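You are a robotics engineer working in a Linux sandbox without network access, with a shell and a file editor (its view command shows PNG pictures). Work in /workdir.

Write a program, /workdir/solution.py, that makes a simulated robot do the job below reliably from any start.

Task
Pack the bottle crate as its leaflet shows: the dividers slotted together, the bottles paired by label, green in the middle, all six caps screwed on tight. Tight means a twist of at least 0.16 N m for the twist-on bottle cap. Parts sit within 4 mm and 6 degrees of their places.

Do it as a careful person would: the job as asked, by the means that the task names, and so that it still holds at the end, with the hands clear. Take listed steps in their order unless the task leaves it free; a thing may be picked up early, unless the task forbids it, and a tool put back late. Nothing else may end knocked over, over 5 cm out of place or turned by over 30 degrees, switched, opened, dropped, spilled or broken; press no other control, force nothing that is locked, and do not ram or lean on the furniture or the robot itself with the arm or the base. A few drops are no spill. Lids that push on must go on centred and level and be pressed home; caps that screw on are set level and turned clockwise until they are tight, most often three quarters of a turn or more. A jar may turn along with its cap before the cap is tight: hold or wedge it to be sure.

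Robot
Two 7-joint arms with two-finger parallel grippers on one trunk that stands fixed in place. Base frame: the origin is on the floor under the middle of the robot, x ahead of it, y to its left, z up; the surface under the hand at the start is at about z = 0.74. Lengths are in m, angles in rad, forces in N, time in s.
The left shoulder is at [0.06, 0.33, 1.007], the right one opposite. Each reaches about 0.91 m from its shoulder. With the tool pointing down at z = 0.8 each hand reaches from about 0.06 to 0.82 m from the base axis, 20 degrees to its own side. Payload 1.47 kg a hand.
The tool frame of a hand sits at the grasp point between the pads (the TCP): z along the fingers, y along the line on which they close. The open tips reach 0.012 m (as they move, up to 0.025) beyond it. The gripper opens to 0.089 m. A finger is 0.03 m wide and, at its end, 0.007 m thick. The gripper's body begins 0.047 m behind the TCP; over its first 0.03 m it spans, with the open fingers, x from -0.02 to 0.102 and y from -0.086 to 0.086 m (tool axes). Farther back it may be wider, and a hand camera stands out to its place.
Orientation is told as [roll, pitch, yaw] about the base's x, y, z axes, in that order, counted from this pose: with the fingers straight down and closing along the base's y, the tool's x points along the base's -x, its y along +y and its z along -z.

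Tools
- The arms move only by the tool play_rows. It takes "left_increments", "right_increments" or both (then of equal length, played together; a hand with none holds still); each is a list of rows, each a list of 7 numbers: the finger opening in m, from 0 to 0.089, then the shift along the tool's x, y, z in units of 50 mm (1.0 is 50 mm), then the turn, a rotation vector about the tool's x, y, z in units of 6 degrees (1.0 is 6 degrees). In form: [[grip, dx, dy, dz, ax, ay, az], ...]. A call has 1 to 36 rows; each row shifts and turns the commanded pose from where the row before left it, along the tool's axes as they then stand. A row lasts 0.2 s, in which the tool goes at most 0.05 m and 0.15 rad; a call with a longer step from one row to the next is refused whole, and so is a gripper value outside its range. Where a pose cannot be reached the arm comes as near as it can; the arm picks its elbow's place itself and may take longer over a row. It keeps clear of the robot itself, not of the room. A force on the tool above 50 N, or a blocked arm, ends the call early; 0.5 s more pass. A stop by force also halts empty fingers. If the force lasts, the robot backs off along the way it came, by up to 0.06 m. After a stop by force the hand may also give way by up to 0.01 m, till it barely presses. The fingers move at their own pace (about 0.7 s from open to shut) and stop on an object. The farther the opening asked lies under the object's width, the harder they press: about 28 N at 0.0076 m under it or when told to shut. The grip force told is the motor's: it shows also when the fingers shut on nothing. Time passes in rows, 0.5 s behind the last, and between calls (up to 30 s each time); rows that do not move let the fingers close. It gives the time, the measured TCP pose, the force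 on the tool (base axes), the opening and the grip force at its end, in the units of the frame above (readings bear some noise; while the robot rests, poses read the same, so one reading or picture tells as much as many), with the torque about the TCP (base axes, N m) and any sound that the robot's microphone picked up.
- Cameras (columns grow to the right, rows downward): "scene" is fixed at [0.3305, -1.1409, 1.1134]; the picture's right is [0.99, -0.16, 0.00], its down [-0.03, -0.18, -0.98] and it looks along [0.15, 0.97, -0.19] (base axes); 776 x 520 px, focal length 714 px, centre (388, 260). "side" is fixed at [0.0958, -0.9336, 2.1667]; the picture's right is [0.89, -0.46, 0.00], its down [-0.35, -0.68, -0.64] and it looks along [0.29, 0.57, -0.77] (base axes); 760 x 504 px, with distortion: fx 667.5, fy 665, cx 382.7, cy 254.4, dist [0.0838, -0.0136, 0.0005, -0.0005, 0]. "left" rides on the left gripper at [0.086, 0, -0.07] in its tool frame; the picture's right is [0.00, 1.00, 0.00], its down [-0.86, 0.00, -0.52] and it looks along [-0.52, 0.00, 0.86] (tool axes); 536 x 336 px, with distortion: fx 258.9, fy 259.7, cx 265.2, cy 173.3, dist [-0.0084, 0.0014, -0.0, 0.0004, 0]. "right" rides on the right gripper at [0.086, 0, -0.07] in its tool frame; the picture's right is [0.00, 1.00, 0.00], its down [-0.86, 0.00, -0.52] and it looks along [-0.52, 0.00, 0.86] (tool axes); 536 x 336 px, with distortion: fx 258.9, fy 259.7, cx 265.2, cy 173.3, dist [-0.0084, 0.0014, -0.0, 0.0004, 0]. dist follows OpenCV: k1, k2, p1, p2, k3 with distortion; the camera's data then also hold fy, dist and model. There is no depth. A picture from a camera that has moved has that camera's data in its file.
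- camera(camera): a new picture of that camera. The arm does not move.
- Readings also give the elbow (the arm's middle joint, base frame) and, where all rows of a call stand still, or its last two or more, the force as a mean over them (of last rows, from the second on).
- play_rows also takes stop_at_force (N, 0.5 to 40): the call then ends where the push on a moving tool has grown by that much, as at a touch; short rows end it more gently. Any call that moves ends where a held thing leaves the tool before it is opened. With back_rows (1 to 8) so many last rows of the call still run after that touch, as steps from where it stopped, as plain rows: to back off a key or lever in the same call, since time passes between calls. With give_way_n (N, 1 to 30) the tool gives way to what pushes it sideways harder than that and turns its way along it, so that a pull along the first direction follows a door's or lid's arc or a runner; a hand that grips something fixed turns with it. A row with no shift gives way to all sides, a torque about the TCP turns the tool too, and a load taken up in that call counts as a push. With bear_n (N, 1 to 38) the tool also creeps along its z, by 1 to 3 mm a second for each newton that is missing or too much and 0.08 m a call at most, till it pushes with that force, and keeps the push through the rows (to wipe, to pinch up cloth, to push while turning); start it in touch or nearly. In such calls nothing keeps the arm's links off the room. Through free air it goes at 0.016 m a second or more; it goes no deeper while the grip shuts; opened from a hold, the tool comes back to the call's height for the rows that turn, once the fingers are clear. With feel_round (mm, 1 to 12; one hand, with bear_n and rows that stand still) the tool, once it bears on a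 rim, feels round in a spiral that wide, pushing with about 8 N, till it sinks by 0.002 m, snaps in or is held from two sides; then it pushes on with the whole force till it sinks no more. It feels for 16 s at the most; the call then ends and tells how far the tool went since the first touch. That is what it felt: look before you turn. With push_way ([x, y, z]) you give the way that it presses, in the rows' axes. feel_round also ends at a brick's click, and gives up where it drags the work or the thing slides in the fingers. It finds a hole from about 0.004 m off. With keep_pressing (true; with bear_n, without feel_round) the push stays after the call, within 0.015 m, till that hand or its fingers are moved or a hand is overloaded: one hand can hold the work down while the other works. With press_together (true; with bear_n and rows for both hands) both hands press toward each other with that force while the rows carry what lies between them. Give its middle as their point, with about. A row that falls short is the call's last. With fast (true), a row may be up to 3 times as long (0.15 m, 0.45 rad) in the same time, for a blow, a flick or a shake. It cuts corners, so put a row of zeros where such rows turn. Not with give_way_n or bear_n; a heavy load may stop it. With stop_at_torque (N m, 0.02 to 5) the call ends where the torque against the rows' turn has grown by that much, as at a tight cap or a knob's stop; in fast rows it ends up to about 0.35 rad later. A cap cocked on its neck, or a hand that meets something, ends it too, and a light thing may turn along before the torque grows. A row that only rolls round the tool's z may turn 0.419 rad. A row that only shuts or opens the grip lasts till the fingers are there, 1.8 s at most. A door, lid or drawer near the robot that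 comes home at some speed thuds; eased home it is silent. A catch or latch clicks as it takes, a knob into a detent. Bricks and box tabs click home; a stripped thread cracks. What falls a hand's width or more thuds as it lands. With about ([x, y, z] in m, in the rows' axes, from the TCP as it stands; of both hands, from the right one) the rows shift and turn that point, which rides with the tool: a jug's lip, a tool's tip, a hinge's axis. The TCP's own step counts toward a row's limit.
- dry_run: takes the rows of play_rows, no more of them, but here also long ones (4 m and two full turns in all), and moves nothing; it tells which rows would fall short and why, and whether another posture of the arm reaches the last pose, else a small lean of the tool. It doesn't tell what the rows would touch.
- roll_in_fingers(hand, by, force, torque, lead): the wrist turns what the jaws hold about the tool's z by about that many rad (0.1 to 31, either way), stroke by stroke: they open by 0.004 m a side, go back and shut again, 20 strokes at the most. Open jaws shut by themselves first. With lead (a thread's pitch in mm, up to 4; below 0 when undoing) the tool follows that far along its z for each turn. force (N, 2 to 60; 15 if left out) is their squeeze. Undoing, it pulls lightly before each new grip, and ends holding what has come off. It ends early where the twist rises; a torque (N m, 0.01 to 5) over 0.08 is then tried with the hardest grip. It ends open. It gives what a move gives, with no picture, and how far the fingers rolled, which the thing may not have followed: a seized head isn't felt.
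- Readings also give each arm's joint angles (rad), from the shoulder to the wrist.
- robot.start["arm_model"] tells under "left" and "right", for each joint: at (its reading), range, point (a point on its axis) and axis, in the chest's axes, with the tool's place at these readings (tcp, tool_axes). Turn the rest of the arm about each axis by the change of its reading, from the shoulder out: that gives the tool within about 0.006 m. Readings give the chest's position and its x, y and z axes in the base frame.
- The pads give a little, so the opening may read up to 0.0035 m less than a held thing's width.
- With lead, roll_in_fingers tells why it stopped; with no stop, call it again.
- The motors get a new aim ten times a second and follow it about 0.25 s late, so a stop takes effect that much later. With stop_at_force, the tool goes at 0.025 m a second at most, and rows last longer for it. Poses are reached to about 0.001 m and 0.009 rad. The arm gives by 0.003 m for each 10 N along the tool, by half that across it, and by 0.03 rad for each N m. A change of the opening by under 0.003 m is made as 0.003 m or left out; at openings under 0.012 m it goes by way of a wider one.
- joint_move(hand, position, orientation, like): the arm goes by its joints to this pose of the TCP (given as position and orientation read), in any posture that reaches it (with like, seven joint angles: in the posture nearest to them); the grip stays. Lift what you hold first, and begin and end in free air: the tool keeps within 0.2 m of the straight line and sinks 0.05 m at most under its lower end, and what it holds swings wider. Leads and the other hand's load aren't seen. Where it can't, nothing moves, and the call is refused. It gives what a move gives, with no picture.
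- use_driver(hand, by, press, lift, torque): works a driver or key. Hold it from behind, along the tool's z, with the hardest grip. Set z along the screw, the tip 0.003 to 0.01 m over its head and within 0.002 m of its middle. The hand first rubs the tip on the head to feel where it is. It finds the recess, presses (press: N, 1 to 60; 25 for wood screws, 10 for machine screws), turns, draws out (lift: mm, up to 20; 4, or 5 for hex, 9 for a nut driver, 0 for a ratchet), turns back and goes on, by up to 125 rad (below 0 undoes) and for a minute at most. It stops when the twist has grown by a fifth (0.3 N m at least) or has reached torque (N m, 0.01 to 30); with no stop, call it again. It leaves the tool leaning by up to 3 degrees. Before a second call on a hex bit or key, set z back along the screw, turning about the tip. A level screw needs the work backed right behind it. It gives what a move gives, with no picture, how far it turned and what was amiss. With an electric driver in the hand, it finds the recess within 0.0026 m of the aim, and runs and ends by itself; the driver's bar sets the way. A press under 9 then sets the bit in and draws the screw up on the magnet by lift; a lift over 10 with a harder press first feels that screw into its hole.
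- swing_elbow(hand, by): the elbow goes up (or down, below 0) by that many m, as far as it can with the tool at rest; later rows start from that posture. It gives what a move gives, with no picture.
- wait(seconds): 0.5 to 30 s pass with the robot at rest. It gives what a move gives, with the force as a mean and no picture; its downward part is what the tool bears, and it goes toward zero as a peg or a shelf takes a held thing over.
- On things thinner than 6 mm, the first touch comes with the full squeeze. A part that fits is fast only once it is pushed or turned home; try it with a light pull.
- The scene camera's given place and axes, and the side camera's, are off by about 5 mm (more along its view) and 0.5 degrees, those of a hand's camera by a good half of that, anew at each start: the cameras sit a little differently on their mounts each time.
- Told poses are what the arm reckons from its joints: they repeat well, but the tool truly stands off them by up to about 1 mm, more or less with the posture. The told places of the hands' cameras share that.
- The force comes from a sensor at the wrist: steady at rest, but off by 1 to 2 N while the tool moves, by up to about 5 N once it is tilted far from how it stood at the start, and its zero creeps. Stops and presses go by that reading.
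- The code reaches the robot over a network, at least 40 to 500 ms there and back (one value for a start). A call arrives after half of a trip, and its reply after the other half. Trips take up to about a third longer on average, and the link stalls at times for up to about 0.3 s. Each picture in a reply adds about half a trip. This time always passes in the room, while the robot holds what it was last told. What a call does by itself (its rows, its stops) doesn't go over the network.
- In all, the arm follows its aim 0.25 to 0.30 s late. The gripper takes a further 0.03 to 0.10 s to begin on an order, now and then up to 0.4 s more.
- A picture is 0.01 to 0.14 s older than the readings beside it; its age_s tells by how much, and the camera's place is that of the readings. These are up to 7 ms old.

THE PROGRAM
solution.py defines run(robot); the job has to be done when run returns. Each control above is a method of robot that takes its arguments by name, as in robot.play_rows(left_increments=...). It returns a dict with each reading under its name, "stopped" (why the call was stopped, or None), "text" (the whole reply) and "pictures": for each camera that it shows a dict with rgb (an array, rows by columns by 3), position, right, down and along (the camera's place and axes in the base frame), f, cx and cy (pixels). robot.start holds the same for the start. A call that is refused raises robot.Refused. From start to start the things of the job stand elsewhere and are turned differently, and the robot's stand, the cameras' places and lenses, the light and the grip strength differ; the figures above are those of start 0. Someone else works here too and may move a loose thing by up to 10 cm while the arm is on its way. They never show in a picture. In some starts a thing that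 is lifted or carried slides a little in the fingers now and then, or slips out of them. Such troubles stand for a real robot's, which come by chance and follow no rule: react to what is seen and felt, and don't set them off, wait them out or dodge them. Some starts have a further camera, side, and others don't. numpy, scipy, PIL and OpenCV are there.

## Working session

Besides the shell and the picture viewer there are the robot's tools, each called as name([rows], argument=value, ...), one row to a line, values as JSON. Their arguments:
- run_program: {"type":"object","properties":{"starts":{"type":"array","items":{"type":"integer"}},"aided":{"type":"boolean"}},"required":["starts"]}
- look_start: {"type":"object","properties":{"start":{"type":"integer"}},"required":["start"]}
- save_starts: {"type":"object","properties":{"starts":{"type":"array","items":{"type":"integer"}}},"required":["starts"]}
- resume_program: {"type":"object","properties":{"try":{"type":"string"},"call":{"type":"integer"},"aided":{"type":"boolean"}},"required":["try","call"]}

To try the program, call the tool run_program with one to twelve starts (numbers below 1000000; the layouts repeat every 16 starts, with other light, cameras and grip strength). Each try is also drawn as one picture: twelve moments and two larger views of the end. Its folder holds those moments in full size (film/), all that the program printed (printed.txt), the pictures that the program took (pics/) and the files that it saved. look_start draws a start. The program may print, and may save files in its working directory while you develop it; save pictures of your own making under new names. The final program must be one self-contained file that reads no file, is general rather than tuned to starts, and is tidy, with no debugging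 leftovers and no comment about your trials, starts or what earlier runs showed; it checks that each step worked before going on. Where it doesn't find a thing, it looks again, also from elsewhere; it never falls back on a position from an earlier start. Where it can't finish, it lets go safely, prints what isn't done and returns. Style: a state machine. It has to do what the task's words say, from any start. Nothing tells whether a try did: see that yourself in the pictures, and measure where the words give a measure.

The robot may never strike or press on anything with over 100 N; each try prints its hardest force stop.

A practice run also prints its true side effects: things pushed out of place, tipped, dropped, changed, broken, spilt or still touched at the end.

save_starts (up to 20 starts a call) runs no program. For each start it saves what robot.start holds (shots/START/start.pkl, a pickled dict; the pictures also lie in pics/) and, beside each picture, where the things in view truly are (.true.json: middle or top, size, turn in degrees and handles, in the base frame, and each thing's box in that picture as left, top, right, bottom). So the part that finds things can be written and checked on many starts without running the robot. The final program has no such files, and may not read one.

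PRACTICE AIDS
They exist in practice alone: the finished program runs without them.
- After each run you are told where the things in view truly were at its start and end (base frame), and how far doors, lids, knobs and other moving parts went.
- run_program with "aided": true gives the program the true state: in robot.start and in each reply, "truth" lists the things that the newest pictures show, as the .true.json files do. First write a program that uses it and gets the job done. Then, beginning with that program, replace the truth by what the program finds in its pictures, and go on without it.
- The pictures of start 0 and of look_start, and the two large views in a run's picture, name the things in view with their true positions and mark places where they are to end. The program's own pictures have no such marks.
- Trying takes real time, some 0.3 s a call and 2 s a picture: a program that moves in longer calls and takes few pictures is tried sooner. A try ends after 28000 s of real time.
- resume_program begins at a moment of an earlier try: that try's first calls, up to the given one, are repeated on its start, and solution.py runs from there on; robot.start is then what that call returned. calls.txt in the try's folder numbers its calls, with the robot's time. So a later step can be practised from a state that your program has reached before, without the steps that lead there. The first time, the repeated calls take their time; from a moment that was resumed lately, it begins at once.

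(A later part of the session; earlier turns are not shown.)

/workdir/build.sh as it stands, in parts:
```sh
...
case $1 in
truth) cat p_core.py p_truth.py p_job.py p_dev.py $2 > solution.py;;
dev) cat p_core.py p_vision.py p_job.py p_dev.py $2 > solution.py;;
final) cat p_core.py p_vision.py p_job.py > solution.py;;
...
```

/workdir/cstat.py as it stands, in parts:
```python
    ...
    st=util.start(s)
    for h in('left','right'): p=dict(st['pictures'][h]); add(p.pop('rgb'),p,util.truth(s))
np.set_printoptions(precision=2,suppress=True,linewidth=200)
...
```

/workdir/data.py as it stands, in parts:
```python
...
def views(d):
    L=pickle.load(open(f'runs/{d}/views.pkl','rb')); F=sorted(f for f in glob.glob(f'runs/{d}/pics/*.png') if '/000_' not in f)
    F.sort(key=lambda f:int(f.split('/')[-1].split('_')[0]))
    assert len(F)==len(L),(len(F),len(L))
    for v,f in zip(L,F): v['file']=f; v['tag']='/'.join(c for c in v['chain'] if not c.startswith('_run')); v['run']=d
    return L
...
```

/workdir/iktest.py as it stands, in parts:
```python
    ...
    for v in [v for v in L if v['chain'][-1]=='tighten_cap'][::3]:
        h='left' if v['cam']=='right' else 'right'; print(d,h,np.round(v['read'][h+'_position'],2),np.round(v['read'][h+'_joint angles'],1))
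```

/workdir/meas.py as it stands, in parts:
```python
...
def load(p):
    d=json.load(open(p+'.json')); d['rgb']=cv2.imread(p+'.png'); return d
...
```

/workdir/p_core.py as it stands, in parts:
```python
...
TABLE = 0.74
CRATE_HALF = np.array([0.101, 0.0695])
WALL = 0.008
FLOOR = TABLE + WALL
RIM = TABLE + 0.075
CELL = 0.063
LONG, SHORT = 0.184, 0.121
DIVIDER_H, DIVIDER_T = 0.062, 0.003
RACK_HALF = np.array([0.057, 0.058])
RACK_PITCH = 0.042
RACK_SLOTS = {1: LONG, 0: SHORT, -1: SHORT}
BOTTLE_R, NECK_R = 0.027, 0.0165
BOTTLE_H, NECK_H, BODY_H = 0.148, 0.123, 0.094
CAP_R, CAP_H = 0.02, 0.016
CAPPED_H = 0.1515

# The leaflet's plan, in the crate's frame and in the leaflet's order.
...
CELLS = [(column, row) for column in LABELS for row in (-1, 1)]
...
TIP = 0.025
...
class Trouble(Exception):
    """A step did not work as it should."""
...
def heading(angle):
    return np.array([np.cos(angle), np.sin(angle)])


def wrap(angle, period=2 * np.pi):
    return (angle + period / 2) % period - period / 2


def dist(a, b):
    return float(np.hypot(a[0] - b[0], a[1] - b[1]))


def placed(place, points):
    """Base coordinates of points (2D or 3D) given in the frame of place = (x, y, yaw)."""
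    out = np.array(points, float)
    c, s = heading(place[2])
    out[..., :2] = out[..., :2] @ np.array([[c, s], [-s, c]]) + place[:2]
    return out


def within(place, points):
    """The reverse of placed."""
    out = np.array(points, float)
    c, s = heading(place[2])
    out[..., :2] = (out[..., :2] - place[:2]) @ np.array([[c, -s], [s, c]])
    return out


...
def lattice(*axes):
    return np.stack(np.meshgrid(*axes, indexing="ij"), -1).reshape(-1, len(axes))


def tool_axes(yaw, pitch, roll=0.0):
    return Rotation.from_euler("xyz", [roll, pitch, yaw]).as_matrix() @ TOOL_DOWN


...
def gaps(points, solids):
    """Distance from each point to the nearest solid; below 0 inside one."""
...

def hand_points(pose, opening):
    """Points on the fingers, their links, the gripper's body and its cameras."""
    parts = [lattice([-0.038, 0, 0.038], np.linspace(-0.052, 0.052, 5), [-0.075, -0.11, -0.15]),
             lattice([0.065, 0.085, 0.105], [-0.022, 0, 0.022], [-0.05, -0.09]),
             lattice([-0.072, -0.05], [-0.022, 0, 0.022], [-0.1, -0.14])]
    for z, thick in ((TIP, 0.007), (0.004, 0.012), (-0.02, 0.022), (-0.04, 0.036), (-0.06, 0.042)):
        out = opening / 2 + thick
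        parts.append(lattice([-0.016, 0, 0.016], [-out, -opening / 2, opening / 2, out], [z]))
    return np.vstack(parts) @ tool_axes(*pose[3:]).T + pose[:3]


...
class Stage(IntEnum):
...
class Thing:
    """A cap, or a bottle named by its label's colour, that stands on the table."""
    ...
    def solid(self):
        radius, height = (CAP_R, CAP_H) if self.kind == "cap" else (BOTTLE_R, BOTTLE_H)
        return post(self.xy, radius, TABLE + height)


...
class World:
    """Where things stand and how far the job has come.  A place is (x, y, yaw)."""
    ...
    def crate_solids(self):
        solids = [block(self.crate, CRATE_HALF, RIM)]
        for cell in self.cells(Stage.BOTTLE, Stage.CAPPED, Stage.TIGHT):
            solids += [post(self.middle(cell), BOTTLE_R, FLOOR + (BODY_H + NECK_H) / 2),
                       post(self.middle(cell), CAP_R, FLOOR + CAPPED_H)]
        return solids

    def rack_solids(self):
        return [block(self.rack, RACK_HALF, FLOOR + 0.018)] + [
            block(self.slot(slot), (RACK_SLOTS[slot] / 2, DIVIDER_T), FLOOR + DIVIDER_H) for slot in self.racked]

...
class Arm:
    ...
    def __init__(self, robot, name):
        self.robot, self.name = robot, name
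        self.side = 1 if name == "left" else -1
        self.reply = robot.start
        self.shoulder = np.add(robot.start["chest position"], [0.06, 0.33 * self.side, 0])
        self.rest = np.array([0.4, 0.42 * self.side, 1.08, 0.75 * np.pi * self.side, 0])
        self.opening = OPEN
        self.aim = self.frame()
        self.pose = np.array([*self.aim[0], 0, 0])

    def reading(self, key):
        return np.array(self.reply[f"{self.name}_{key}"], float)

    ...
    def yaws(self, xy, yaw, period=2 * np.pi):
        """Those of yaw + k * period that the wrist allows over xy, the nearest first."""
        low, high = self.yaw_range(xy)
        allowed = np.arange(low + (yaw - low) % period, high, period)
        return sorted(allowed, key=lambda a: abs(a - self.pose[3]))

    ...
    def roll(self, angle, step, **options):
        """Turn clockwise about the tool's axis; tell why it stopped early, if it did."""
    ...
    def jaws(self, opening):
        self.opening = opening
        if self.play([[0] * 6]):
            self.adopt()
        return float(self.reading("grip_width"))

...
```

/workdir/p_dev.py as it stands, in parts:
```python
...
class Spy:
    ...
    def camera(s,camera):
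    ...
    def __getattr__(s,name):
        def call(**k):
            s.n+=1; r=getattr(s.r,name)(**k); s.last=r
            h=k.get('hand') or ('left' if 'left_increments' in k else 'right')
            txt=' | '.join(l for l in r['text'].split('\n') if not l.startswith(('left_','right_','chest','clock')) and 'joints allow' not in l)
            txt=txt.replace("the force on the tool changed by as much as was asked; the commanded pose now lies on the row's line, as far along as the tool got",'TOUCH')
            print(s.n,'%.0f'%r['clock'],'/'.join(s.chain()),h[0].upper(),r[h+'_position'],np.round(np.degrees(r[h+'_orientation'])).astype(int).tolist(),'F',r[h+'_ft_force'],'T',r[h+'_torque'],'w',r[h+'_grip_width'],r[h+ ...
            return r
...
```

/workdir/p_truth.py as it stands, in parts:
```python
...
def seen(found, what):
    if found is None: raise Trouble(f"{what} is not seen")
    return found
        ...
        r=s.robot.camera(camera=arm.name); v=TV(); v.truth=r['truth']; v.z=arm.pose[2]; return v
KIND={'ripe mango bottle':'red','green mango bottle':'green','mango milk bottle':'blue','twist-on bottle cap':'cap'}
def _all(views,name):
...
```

View /workdir/pics/m.png

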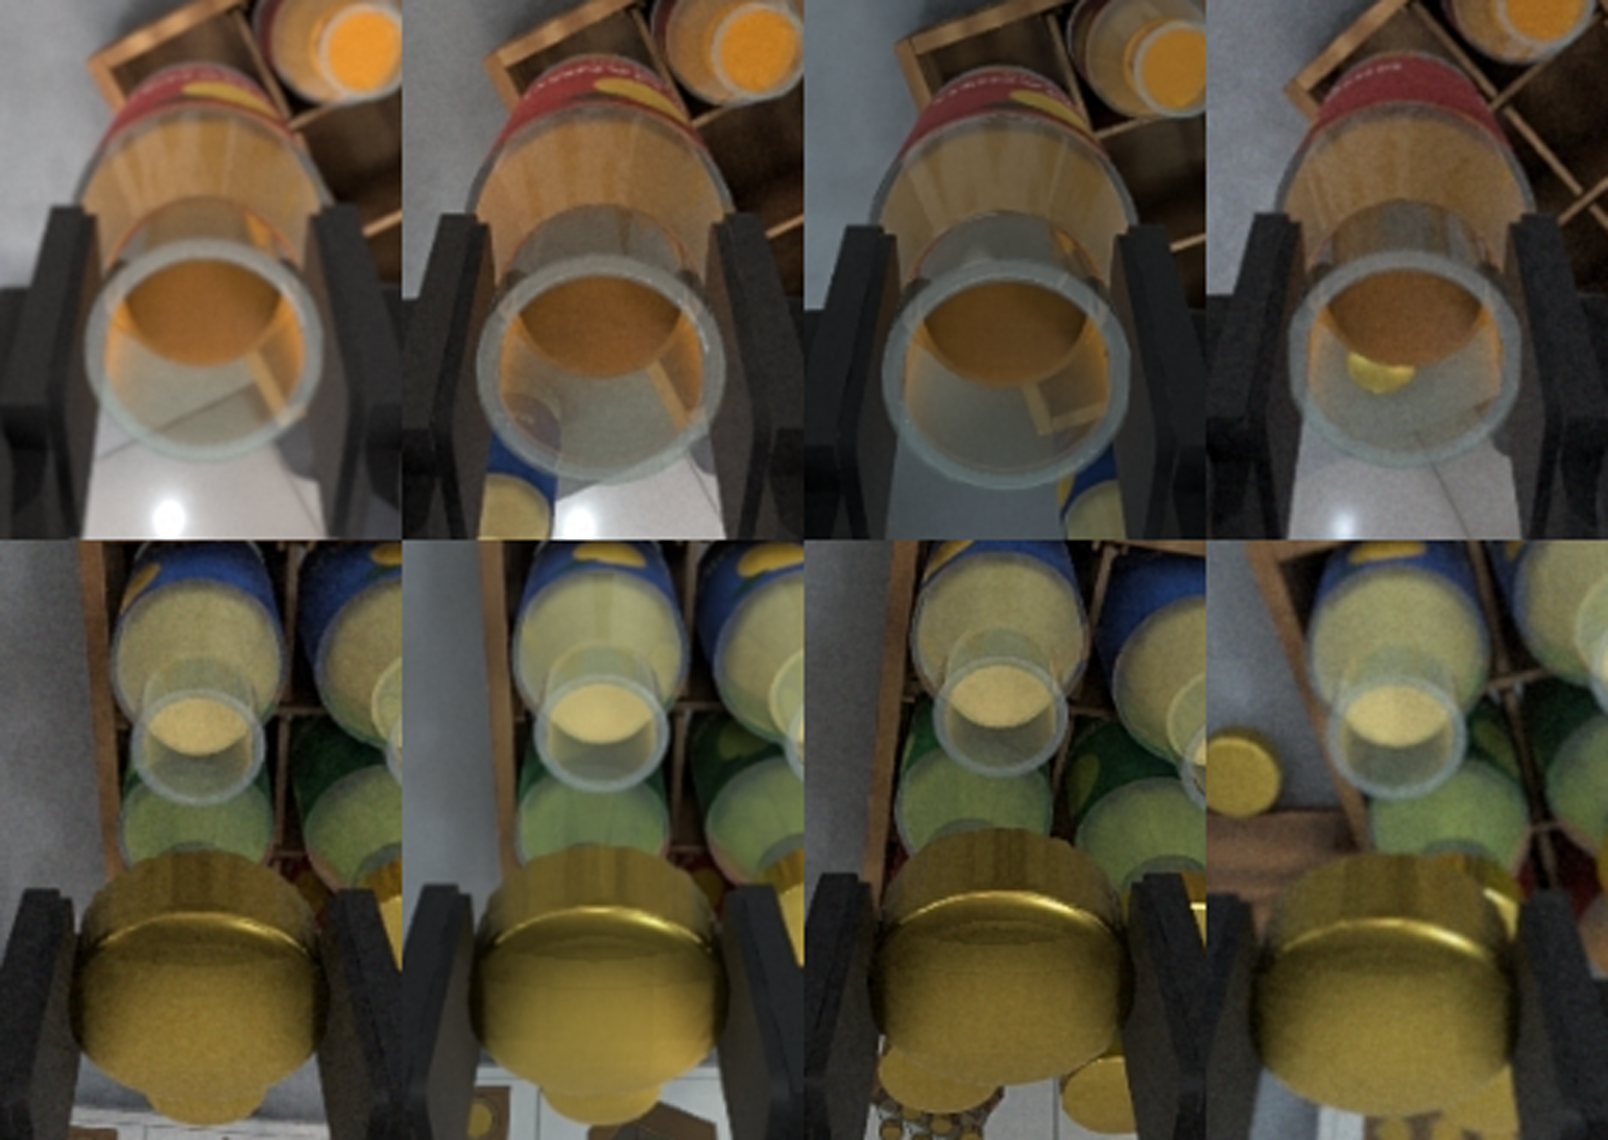

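```bash
cd /workdir && cat > p_vision.py <<'E'


# ------------------------------------------------------------------ pictures

# Middle hue, half width of the hue (degrees) and least saturation.
COLOURS = {"wood": (27, 11, 0.27), "gold": (47, 10, 0.42), "red": (2, 14, 0.35),
           "green": (135, 35, 0.28), "blue": (222, 22, 0.36), "vivid": (0, 200, 0.27)}


class View:
    """A picture of a hand camera, balanced on its greys."""

    def __init__(self, picture, frame, opening, mount):
        self.picture, self.frame = picture, frame
        rgb = cv2.GaussianBlur(np.asarray(picture["rgb"], np.float32), (0, 0), 0.9)
        some = rgb[::4, ::4].reshape(-1, 3)
        greys = some[(some.max(1) > 30) & (some.max(1) < 235) & (some.min(1) > 0.75 * some.max(1))]
        cast = np.median(greys / greys.mean(1, keepdims=True), 0) if len(greys) > 100 else 1
        self.rgb = rgb / cast * np.float32(110 / max(rgb.mean(), 1))
        self.masks = {}
        self.remount(mount)
        self.blind = np.zeros(rgb.shape[:2], np.float32)
        fingers = [side * finger for finger in finger_parts(opening) for side in ([1, 1, 1], [1, -1, 1])]
        self.blind = self.cover([finger @ frame[1].T + frame[0] for finger in fingers])

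    def remount(self, mount):
        """Apply a correction of the camera's place and turn, given in the tool's axes."""
        picture, tool = self.picture, self.frame[1]
        self.place = picture["position"] + tool @ mount[:3]
        self.axes = Rotation.from_rotvec(tool @ mount[3:]).as_matrix() @ np.transpose(
            [picture["right"], picture["down"], picture["along"]])

    def project(self, points):
        picture = self.picture
        seen_from = (points - self.place) @ self.axes
        x, y = np.moveaxis(np.clip(seen_from[..., :2] / np.maximum(seen_from[..., 2:], 0.01), -3, 3), -1, 0)
        k1, k2, p1, p2 = picture["dist"][:4] if picture.get("dist") is not None else (0, 0, 0, 0)
        r2 = np.minimum(x * x + y * y, 2)
        gain = 1 + k1 * r2 + k2 * r2 ** 2
        x, y = x * gain + 2 * p1 * x * y + p2 * (r2 + 2 * x * x), y * gain + 2 * p2 * x * y + p1 * (r2 + 2 * y * y)
        return np.stack([x * picture["f"] + picture["cx"], y * picture.get("fy", picture["f"]) + picture["cy"]], -1)

    def mask(self, colour):
        """From 0 to 1, how well each pixel has the colour."""
        if colour not in self.masks:
            hue, saturation, value = cv2.split(cv2.cvtColor(self.rgb, cv2.COLOR_RGB2HSV))
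            middle, half, least = COLOURS[colour]
            self.masks[colour] = (np.clip((half - np.abs(wrap(hue - middle, 360))) / 6 + 0.5, 0, 1)
                                  * np.clip((saturation * value / (value + 5) - least) / 0.16 + 0.5, 0, 1))
        return self.masks[colour]

    def cover(self, parts):
        """1 on and around the fingers and these convex parts, else 0."""
        image = self.blind.copy()
        for part in parts:
            hull = cv2.convexHull(np.int32(np.round(self.project(part))))
            cv2.fillConvexPoly(image, hull, 1)
            cv2.polylines(image, [hull], True, 1, 5)
        return image


def sample(image, pixels, outside=0.0):
    return cv2.remap(image, np.float32(pixels), None, cv2.INTER_LINEAR, borderValue=outside)


class Eyes:
    def __init__(self, robot):
        self.robot = robot
        self.mounts = {}

    def view(self, arm):
        picture = self.robot.camera(camera=arm.name)["pictures"][arm.name]
        return View(picture, arm.frame(), float(arm.reading("grip_width")), self.mounts.get(arm.name, np.zeros(6)))


def seen(found, what):
    if found is None:
        raise Trouble(f"{what} is not seen")
    return found


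# ------------------------------------------------------------------ shapes and their outlines

@dataclass
class Shape:
    """Convex parts of one colour, in a frame at the middle of the thing's base."""
    parts: list
    colour: str
    mouth: bool = False
    label: bool = False


def box(half, low, high, x=0.0):
    return lattice([x - half[0], x + half[0]], [-half[1], half[1]], [low, high])


def circle(radius, height, count=40):
    return np.c_[radius * heading(np.arange(count) * 2 * np.pi / count).T, np.full(count, height)]


CRATE = Shape([box(CRATE_HALF, 0, RIM - TABLE)], "wood")
CAP = Shape([np.vstack([circle(CAP_R, 0), circle(CAP_R, CAP_H - 0.0012), circle(CAP_R - 0.0012, CAP_H)])], "gold")
MOUTH = Shape([], "vivid", mouth=True)
BOTTLE_PARTS = [np.vstack([circle(BOTTLE_R, 0), circle(BOTTLE_R, BODY_H), circle(NECK_R, NECK_H)]),
                np.vstack([circle(NECK_R, NECK_H), circle(NECK_R, BOTTLE_H)])]


def shape_of(kind):
    if kind == "cap":
        return CAP
    if kind in DIVIDERS:
        return Shape([box((DIVIDERS[kind] / 2, DIVIDER_T / 2), 0, DIVIDER_H)], "wood")
    return Shape([np.vstack([circle(BOTTLE_R, h) for h in LABEL_H])], kind, mouth=True, label=True)


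def rack_shape(racked):
    dividers = [box((DIVIDER_T / 2, DIVIDERS[RACK_SLOTS[slot]] / 2), WALL, WALL + DIVIDER_H, slot * RACK_PITCH)
                for slot in racked]
    return Shape([box(RACK_HALF, 0, WALL), *dividers], "wood")


def standing(base):
    """Maps a shape's points to the base frame, for a place (x, y) or (x, y, yaw) at this height."""
    return lambda place, points: placed(np.append(place, 0), points) + [0, 0, base]


def in_hand(frame):
    """Maps a shape's points to the base frame, for a hold."""
    return lambda hold, points: (points - [hold[0], 0, hold[1]]) @ tool_axes(0, hold[2]) @ frame[1].T + frame[0]


def scenery(world, but=None):
    """The convex parts of all that is known to stand about, except "crate", "rack" or a loose thing."""
    things = [(t.xy, TABLE, CAP.parts if t.kind == "cap" else BOTTLE_PARTS) for t in world.loose if t is not but]
    if but != "rack" and world.rack is not None:
        things.append((world.rack, TABLE, rack_shape(world.racked).parts))
    if but != "crate" and world.crate is not None:
        things.append((world.crate, TABLE, CRATE.parts))
    things += [(world.middle(cell), FLOOR, BOTTLE_PARTS) for cell in CELLS if world.stage[cell] >= Stage.BOTTLE]
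    things += [(world.middle(cell), CAP_BASE, CAP.parts) for cell in CELLS if world.stage[cell] >= Stage.CAPPED]
    return [standing(base)(place, part) for place, base, parts in things for part in parts]


def across(tangents):
    normals = tangents[:, ::-1] * [1, -1]
    return normals / np.maximum(np.linalg.norm(normals, axis=1, keepdims=True), 1e-9)


def outline(view, shape, put):
    """Points on the lines that a shape shows, their outward normals in the picture, and which are on a mouth."""
    groups = []
    pixels = [np.float32(view.project(put(part))) for part in shape.parts]
    corners = [cv2.convexHull(p, returnPoints=False)[:, 0] for p in pixels]
    for index, (part, p, first) in enumerate(zip(shape.parts, pixels, corners)):
        second = np.roll(first, -1)
        ends = np.r_[0, np.cumsum(np.linalg.norm(p[second] - p[first], axis=1))]
        along = np.interp(np.arange(1, ends[-1] - 1e-3, 3), ends, np.arange(len(ends)))
        side, share = along.astype(int), (along % 1)[:, None]
        points = part[first[side]] * (1 - share) + part[second[side]] * share
        normals = across(p[second[side]] - p[first[side]]) * np.sign(cv2.contourArea(p[first], True))
        beyond = view.project(put(points)) + 3 * normals
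        free = np.ones(len(points), bool)
        for other in set(range(len(pixels))) - {index}:
            hull = pixels[other][corners[other]]
            free &= np.array([cv2.pointPolygonTest(hull, tuple(b), False) < 0 for b in beyond], bool)
        if shape.label:
            eye = view.place - put(np.zeros(3))
            free &= points[:, 2] < LABEL_H[1] - 0.001
            free &= dist(eye, (0, 0)) > 0.06
        groups.append((points[free], normals[free], False))
    for wanted, radius, height, is_mouth in ((shape.label, BOTTLE_R, LABEL_H[1], False), (shape.mouth, MOUTH_R, BOTTLE_H, True)):
        if wanted:
            points = circle(radius, height, 72)
            there = put(points)
            p = view.project(there)
            normals = across(np.roll(p, -1, 0) - np.roll(p, 1, 0))
            facing = np.sum((there - there.mean(0)) * (view.place - there), 1) / radius
            shown = is_mouth | (facing > 0.2 * np.linalg.norm(view.place - there, axis=1))
            groups.append((points[shown], normals[shown], is_mouth))
    return (np.vstack([g[0] for g in groups]), np.vstack([g[1] for g in groups]),
            np.concatenate([np.full(len(g[0]), g[2]) for g in groups]))


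def evidence(view, shape, put, hidden, reach):
    """For the visible points of an outline: how much each half pixel along the normal looks like that line."""
    points, normals, on_mouth = outline(view, shape, put)
    pixels = view.project(put(points))
    if len(points):
        shown = sample(hidden, pixels[:, None] + [[-4], [4]] * normals[:, None], 1.0).max(1) < 0.5
        points, normals, on_mouth, pixels = points[shown], normals[shown], on_mouth[shown], pixels[shown]
    if not len(points):
        return points, normals, np.zeros((0, 4 * reach + 1))
    line = pixels[:, None] + np.arange(-2 * reach - 7, 2 * reach + 8)[:, None] / 2 * normals[:, None]
    rgb, inside = sample(view.rgb, line), sample(view.mask(shape.colour), line)
    known = sample(hidden, line, 1.0) < 0.5

    def shifted(values, by):
        return values[:, 7 + by:values.shape[1] - 7 + by]

    step = np.linalg.norm(shifted(rgb, 1) - shifted(rgb, -1), axis=2)
    step *= np.clip(2 * (np.maximum(shifted(inside, -4), shifted(inside, -7)) - shifted(inside, 7)), 0, 1)
    pale = rgb[..., 2] + 0.5 * (rgb[..., 1] - rgb[..., 0])
    rises = [shifted(pale, 0) - shifted(pale, by) for by in (-6, 6)]
    ridge = np.maximum(sum(rises) / 2, 0) * np.clip(np.minimum(*rises) / 4 + 0.5, 0, 1)
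    return points, normals, np.where(on_mouth[:, None], ridge, step) * (shifted(known, 4) & shifted(known, -4))


def slopes(function, values):
    """The derivatives of an array-valued function by each of its arguments, along a new last axis."""
    base = function(values)
    return np.stack([(function(values + 1e-5 * unit) - base) / 1e-5 for unit in np.eye(len(values))], -1)


def measure(views, shape, put, values, hidden, reach):
    """The evidence of all views, and how many pixels each point moves along its normal with each value."""
    strengths, moves = [], []
    for view, covered in zip(views, hidden):
        points, normals, strength = evidence(view, shape, lambda p: put(values, p), covered, reach)
        strengths.append(strength)
        moves.append(slopes(lambda v: np.sum(view.project(put(v, points)) * normals, 1), values))
    return np.vstack(strengths), np.vstack(moves)


def peaks(strength):
    """Offset in pixels, and weight, of the best line near the middle of each profile."""
    offsets = (np.arange(strength.shape[1]) - strength.shape[1] // 2) / 2
    left, middle, right = strength[:, :-2], strength[:, 1:-1], strength[:, 2:]
    merit = middle * (middle >= left) * (middle > right) / (1 + (offsets[1:-1] / 2) ** 2)
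    pick = np.arange(len(strength)), merit.argmax(1)
    bend = np.maximum(2 * middle[pick] - left[pick] - right[pick], 1e-6)
    fine = np.clip((right[pick] - left[pick]) / bend / 4, -0.25, 0.25)
    return offsets[1:-1][pick[1]] + fine, (merit[pick] > 0) * middle[pick] ** 2 / (middle[pick] ** 2 + 9)


def solve(moves, offsets, weights, lag, spread, tolerance):
    """One robust least-squares step, drawn back toward the first guess (lag away, known to spread)."""
    prior, change = np.diag(1 / np.square(spread)), np.zeros(len(lag))
    for _ in range(4):
        kept = weights / (1 + ((offsets - moves @ change) / tolerance) ** 2) ** 2
        normal = moves.T @ (kept[:, None] * moves) + prior
        change = np.linalg.solve(normal, moves.T @ (kept * offsets) - prior @ lag)
    return change, np.sqrt(np.diag(np.linalg.inv(normal)))


@dataclass
class Fit:
    values: np.ndarray
    support: float
    doubt: np.ndarray

    def trusted(self, support, doubt=0.001):
        return self.values if self.support > support and self.doubt[:2].max() < doubt else None


def fit(views, shape, put, guess, spread, others=()):
    """Find the values near the guess for which the shape's outline lies on the lines in the views."""
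    hidden = [view.cover(others) for view in views]
    values, spread = np.array(guess, float), np.array(spread)
    moves = measure(views, shape, put, values, hidden, 1)[1]
    if len(moves) < 15:
        return Fit(values, 0.0, spread)
    widths = np.percentile(np.abs(moves), 90, axis=0) * spread
    reach = int(min(np.linalg.norm(widths), 60)) + 2
    strength, moves = measure(views, shape, put, values, hidden, reach)
    crests = (strength >= cv2.dilate(strength, np.ones((1, 5)))) * strength / (strength + 5)
    votes = cv2.GaussianBlur(np.pad(crests, ((0, 0), (8, 8))), (15, 1), 2.2)
    tries = lattice(*(np.linspace(-s, s, 2 * int(min(w / 1.5, 14)) + 3) for s, w in zip(spread, widths)))
    rows = np.arange(0, len(moves), 1 + len(moves) // 300)
    columns = np.clip(np.float32(2 * tries) @ np.float32(moves[rows].T) + 2 * reach + 8.5, 0, votes.shape[1] - 1)
    score = votes[rows, columns.astype(np.int32)].sum(1)
    values += tries[np.argmax(score * (1 - 0.03 * np.sum((tries / spread) ** 2, 1)))]
    for tolerance in (3, 2, 1.5, 1.5):
        strength, moves = measure(views, shape, put, values, hidden, 3)
        offsets, weights = peaks(strength)
        change, doubt = solve(moves, offsets, weights, values - guess, spread / 2, tolerance)
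        values += change
    return Fit(values, np.sum((weights > 0.5) & (np.abs(offsets - moves @ change) < 1.2)) / (len(moves) + 5), doubt)


# ------------------------------------------------------------------ finding things

def candidates(views, colour, solids, heights, yaws, count, others=()):
    """Rough places of a thing: its cross-sections are matched against maps of its colour at their heights."""
    step = 0.004
    axes = np.arange(0.16, 1.12, step), np.arange(-0.64, 0.76, step)
    ground = lattice(*axes).reshape(len(axes[0]), len(axes[1]), 2)
    total, watchers = np.zeros((2, len(heights), *ground.shape[:2]), np.float32)
    for view in views:
        shown = 1 - view.cover(others)
        for layer, z in enumerate(heights):
            pixels = view.project(np.dstack([ground, np.full(ground.shape[:2], z)]))
            total[layer] += sample(view.mask(colour) * shown, pixels)
            watchers[layer] += sample(shown, pixels)
    maps = total / (watchers + 0.3)
    half = int((max(np.hypot(s[0], s[1]) + np.hypot(s[3], s[4]) + s[5] for s in solids) + 0.024) / step)
    patch = lattice(*[np.arange(-half, half + 1) * step] * 2, [0]).reshape(2 * half + 1, -1, 3)
    scores = np.zeros((len(yaws), *ground.shape[:2]))
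    for score, yaw in zip(scores, yaws):
        for plan, z in zip(maps, heights):
            gap = gaps(within((0, 0, yaw), patch), [solid for solid in solids if solid[-1] > z])
            inner, outer = gap <= 0, (gap > 0.008) & (gap < 0.024)
            score += cv2.filter2D(plan, -1, np.float32(inner / inner.sum() - outer / outer.sum()))
    best, found = scores.max(0), []
    for _ in range(count):
        at = np.unravel_index(best.argmax(), best.shape)
        if best[at] < 0.04 * len(heights):
            break
        found.append(np.array([*ground[at], yaws[scores[:, at[0], at[1]].argmax()]]))
        best[np.linalg.norm(ground - ground[at], axis=2) < 0.03] = 0
    return found


def fit_crate(views, world, spread=(0.012, 0.012, 0.07), load=()):
    return fit(views, CRATE, standing(TABLE), world.crate, spread, scenery(world, "crate") + list(load))


def fit_rack(views, world, spread=(0.015, 0.015, 0.12)):
    return fit(views, rack_shape(world.racked), standing(TABLE), world.rack, spread, scenery(world, "rack"))


def fit_thing(views, world, thing, spread=0.014):
    others = scenery(world, thing) if thing.kind == "cap" else ()
    return fit(views, shape_of(thing.kind), standing(TABLE), thing.xy, (spread, spread), others)


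def fit_top(views, world, cell, load=()):
    """The mouth, or the cap, of the bottle in a cell."""
    shape, base = (CAP, CAP_BASE) if world.stage[cell] >= Stage.CAPPED else (MOUTH, FLOOR)
    return fit(views, shape, standing(base), world.middle(cell), (0.008, 0.008), load)


def fit_hold(view, frame, kind, hold):
    return fit([view], shape_of(kind), in_hand(frame), hold, (0.007, 0.007, 0.1))


def fit_mount(views, world):
    """The correction of a camera's mount that makes all its views of the crate agree."""
    others, put, matches = scenery(world, "crate"), standing(TABLE), []

    def floating(values, points):
        return standing(TABLE + values[3])(values[:3], points)

    for view in views:
        own = fit([view], CRATE, floating, [*world.crate, 0], (0.014, 0.014, 0.05, 0.006), others)
        if own.support > 0.6:
            points, normals, strength = evidence(view, CRATE, lambda p: floating(own.values, p), view.cover(others), 3)
            offsets, weights = peaks(strength)
            lines = np.sum(view.project(floating(own.values, points)) * normals, 1) + offsets
            matches.append((view, points, normals, lines, weights))
    if len(matches) < len(views) - 1:
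        return None

    def misses(values):
        """Values: the crate's place, the mount, and by how many pixels outlines look too large."""
        for view in views:
            view.remount(values[3:9])
        return np.concatenate([np.sum(view.project(put(values[:3], points)) * normals, 1) + values[9] - lines
                               for view, points, normals, lines, _ in matches])

    guess = np.r_[world.crate, np.zeros(7)]
    spread = np.r_[0.01, 0.01, 0.1, [0.003] * 3, [0.005] * 3, 0.5]
    values, weights = guess.copy(), np.concatenate([match[-1] for match in matches])
    for tolerance in (30, 3, 1.5, 1):
        values += solve(slopes(misses, values), -misses(values), weights, values - guess, spread, tolerance)[0]
    return values if np.average(np.abs(misses(values)) < 1.2, weights=weights) > 0.75 else None
E
python3 - <<'E'
s=open('/workdir/p_core.py').read()
s=s.replace('LONG, SHORT = 0.184, 0.121','DIVIDERS = {"long divider": 0.184, "short divider": 0.121}')
s=s.replace('{1: LONG, 0: SHORT, -1: SHORT}','{1: "long divider", 0: "short divider", -1: "short divider"}')
s=s.replace('(RACK_SLOTS[slot] / 2, DIVIDER_T), FLOOR + DIVIDER_H) for slot in self.racked]','(DIVIDERS[RACK_SLOTS[slot]] / 2, DIVIDER_T), FLOOR + DIVIDER_H)\n            for slot in self.racked]')
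s=s.replace('BOTTLE_R, NECK_R = 0.027, 0.0165','BOTTLE_R, NECK_R, MOUTH_R = 0.027, 0.0165, 0.0154\nLABEL_H = (0.016, 0.091)')
s=s.replace('CAPPED_H = 0.1515\n','CAP_BASE = FLOOR + 0.1355\n').replace('FLOOR + CAPPED_H','CAP_BASE + CAP_H')
s=s.replace('''def hand_points(pose, opening):''','''def finger_parts(opening):
    """One finger and its links, in the tool's frame, as convex pieces."""
    levels = [lattice([-0.016, 0, 0.016], [opening / 2, opening / 2 + thick], [z])
              for z, thick in ((TIP, 0.007), (0.004, 0.012), (-0.02, 0.022), (-0.04, 0.036), (-0.06, 0.042))]
    return [np.vstack(pair) for pair in zip(levels, levels[1:])]


def hand_points(pose, opening):''')
a=s.index('    for z, thick in ((TIP, 0.007), (0.004, 0.012), (-0.02, 0.022), (-0.04, 0.036), (-0.06, 0.042)):\n'); b=s.index('    return np.vstack(parts) @')
s=s[:a]+'    parts += [side * piece for piece in finger_parts(opening) for side in ([1, 1, 1], [1, -1, 1])]\n'+s[b:]
open('/workdir/p_core.py','w').write(s)
E
cat > ev.py <<'E'
import sys,os,time,copy; from data import *
exec(open('p_core.py').read()+open('p_vision.py').read())
np.set_printoptions(precision=2,suppress=True,linewidth=200)
RUNS=[d for d in sorted(os.listdir('runs')) if os.path.exists(f'runs/{d}/views.pkl')]
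KIND={'ripe mango bottle':'red','green mango bottle':'green','mango milk bottle':'blue','twist-on bottle cap':'cap'}
def frame(v,h=None):
    h=h or v['cam']; r,p,y=v['read'][h+'_orientation']; return np.array(v['read'][h+'_position']),tool_axes(y,p,r)
MOUNTS=pickle.load(open('mounts.pkl','rb')) if os.path.exists('mounts.pkl') else {}
def mk(v,cal=True): return View(dict(v['pic'],rgb=rgb(v)),frame(v),v['read'][v['cam']+'_grip_width'],MOUNTS[v['run'],v['cam']] if cal else np.zeros(6))
def world(v):
    w=v['world']; return World(crate=w['crate'],rack=w['rack'],racked=w['racked'],fitted=w['fitted'],loose=[Thing(k,xy) for k,xy in w['loose']],stage={k:Stage(s) for k,s in w['stage'].items()})
def draw(view,shape,put,values,others=(),sc=2,crop=None):
    im=cv2.resize(view.picture['rgb'],None,fx=sc,fy=sc,interpolation=cv2.INTER_CUBIC)[...,::-1].copy(); hid=view.cover(others)
    cs,_=cv2.findContours(np.uint8(hid>0),cv2.RETR_LIST,cv2.CHAIN_APPROX_SIMPLE); cv2.drawContours(im,[c*sc for c in cs],-1,(255,255,0),1)
    pts,n,st=evidence(view,shape,lambda p:put(values,p),hid,3); o,w=peaks(st); P=view.project(put(values,pts))
    for p,oo,ww in zip(P,o,w): cv2.circle(im,tuple(int(x) for x in (p+.5)*sc),1,(0,255,0) if ww>.5 and abs(oo)<1.2 else (0,0,255),-1)
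    if crop:
        c=(P.mean(0) if len(P) else np.array([268,168]))*sc; im=cv2.getRectSubPix(im,(crop,crop),(float(c[0]),float(c[1])))
    return im
def sheet(ims,cols,out='pics/m.png'):
    ims=list(ims)+[ims[0]*0]*(-len(ims)%cols); cv2.imwrite(out,np.vstack([np.hstack(ims[i:i+cols]) for i in range(0,len(ims),cols)]))
def label(im,t): cv2.putText(im,t,(2,12),0,0.42,(0,255,255)); return im
E
cat > ev_cal.py <<'E'
from ev import *
for d in RUNS:
    L=views(d)
    for h in('left','right'):
        V=[v for v in L if 'calibrate' in v['tag'] and v['cam']==h][-6:]
        if not V or (len(sys.argv)>1 and (d,h) in MOUNTS): continue
        t=time.time(); w=world(V[0]); W=[mk(v,False) for v in V]
        r=fit_mount(W,w)
        if r is None: print(d,h,None); continue
        MOUNTS[d,h]=r[3:9]; T=[t for t in V[0]['truth'] if 'crate' in t['name']][0]
        print(d,h[0],'crate',(r[:2]-T['centre'][:2])*1e3,'%.2f'%np.degrees(wrap(r[2]-np.radians(T['yaw']),np.pi)),'mount',r[3:6]*1e3,np.degrees(r[6:9]),'grow %.2f'%r[9],np.array([fit_crate([x],w).support for x in W]),'%.1fs'%(time.time()-t))
pickle.dump(MOUNTS,open('mounts.pkl','wb'))
sheet([draw(x,CRATE,standing(TABLE),r[:3],scenery(w,'crate'),1) for x in W],3)
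E
python3 ev_cal.py
```

```text
012_start2 l crate [-0.75 -1.72] 0.24 mount [ 1.08 -1.34 -3.37] [-0.11 -0.06 -0.4 ] grow -0.14 [0.98 0.98 0.97 0.98 0.98 0.98] 0.6s
012_start2 r crate [-0.06 -0.51] 0.12 mount [ 3.22 -0.1  -0.83] [-0.02 -0.08 -0.19] grow -0.30 [0.98 0.98 0.96 0.96 0.98 0.98] 0.5s
013_start19 l crate [-0.24  0.42] 0.35 mount [-0.25  0.34  1.62] [-0.1  -0.28  0.1 ] grow -0.17 [0.98 0.98 0.98 0.83 0.97 0.98] 0.5s
013_start19 r crate [ 0.35 -0.14] 0.36 mount [ 2.29 -0.07 -1.83] [-0.27  0.16  0.17] grow -0.14 [0.98 0.98 0.97 0.98 0.98 0.98] 0.5s
013_start21 l crate [0.54 0.42] -0.05 mount [-1.57 -1.85  1.35] [-0.22  0.33  0.05] grow -0.23 [0.98 0.98 0.98 0.82 0.98 0.98] 0.5s
013_start21 r crate [ 0.68 -1.02] -0.49 mount [-1.91 -0.02 -1.31] [-0.2   0.12  0.08] grow -0.33 [0.98 0.98 0.98 0.97 0.98 0.98] 0.5s
013_start24 l crate [-0.16  0.35] 0.09 mount [-0.95  2.71 -2.47] [-0.19 -0.18 -0.21] grow 0.02 [0.98 0.98 0.98 0.97 0.98 0.97] 0.4s
013_start24 r crate [-0.29  0.06] 0.27 mount [-0.48 -0.01  1.2 ] [-0.03  0.01 -0.15] grow -0.42 [0.97 0.98 0.95 0.98 0.97 0.87] 0.3s
013_start27 l crate [-0.    0.02] 1.00 mount [0.82 1.35 1.97] [ 0.36 -0.01 -1.05] grow -0.08 [0.98 0.98 0.97 0.97 0.93 0.94] 0.4s
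013_start27 r crate [ 0.98 -0.8 ] 0.22 mount [ 2.24 -3.01 -2.08] [ 0.05 -0.09  0.18] grow -0.18 [0.98 0.98 0.96 0.98 0.97 0.97] 0.4s
013_start46 l crate [-0.28  0.61] 0.51 mount [ 0.23  3.43 -1.  ] [ 0.07 -0.65 -0.12] grow 0.32 [0.82 0.98 0.98 0.98 0.98 0.97] 0.5s
013_start46 r crate [-0.52 -0.27] 0.08 mount [-2.63 -1.18 -2.37] [-0.17 -0.04  0.08] grow -0.09 [0.98 0.98 0.97 0.98 0.98 0.98] 0.5s
013_start7 l crate [0.01 0.44] -0.04 mount [ 1.37 -0.19 -2.61] [ 0.11  0.01 -0.24] grow -0.01 [0.97 0.98 0.98 0.98 0.86 0.92] 0.4s
013_start7 r crate [ 0.02 -0.28] -0.15 mount [-0.52  2.58  2.94] [-0.15  0.19  0.06] grow -0.29 [0.98 0.98 0.9  0.8  0.97 0.97] 0.5s
```

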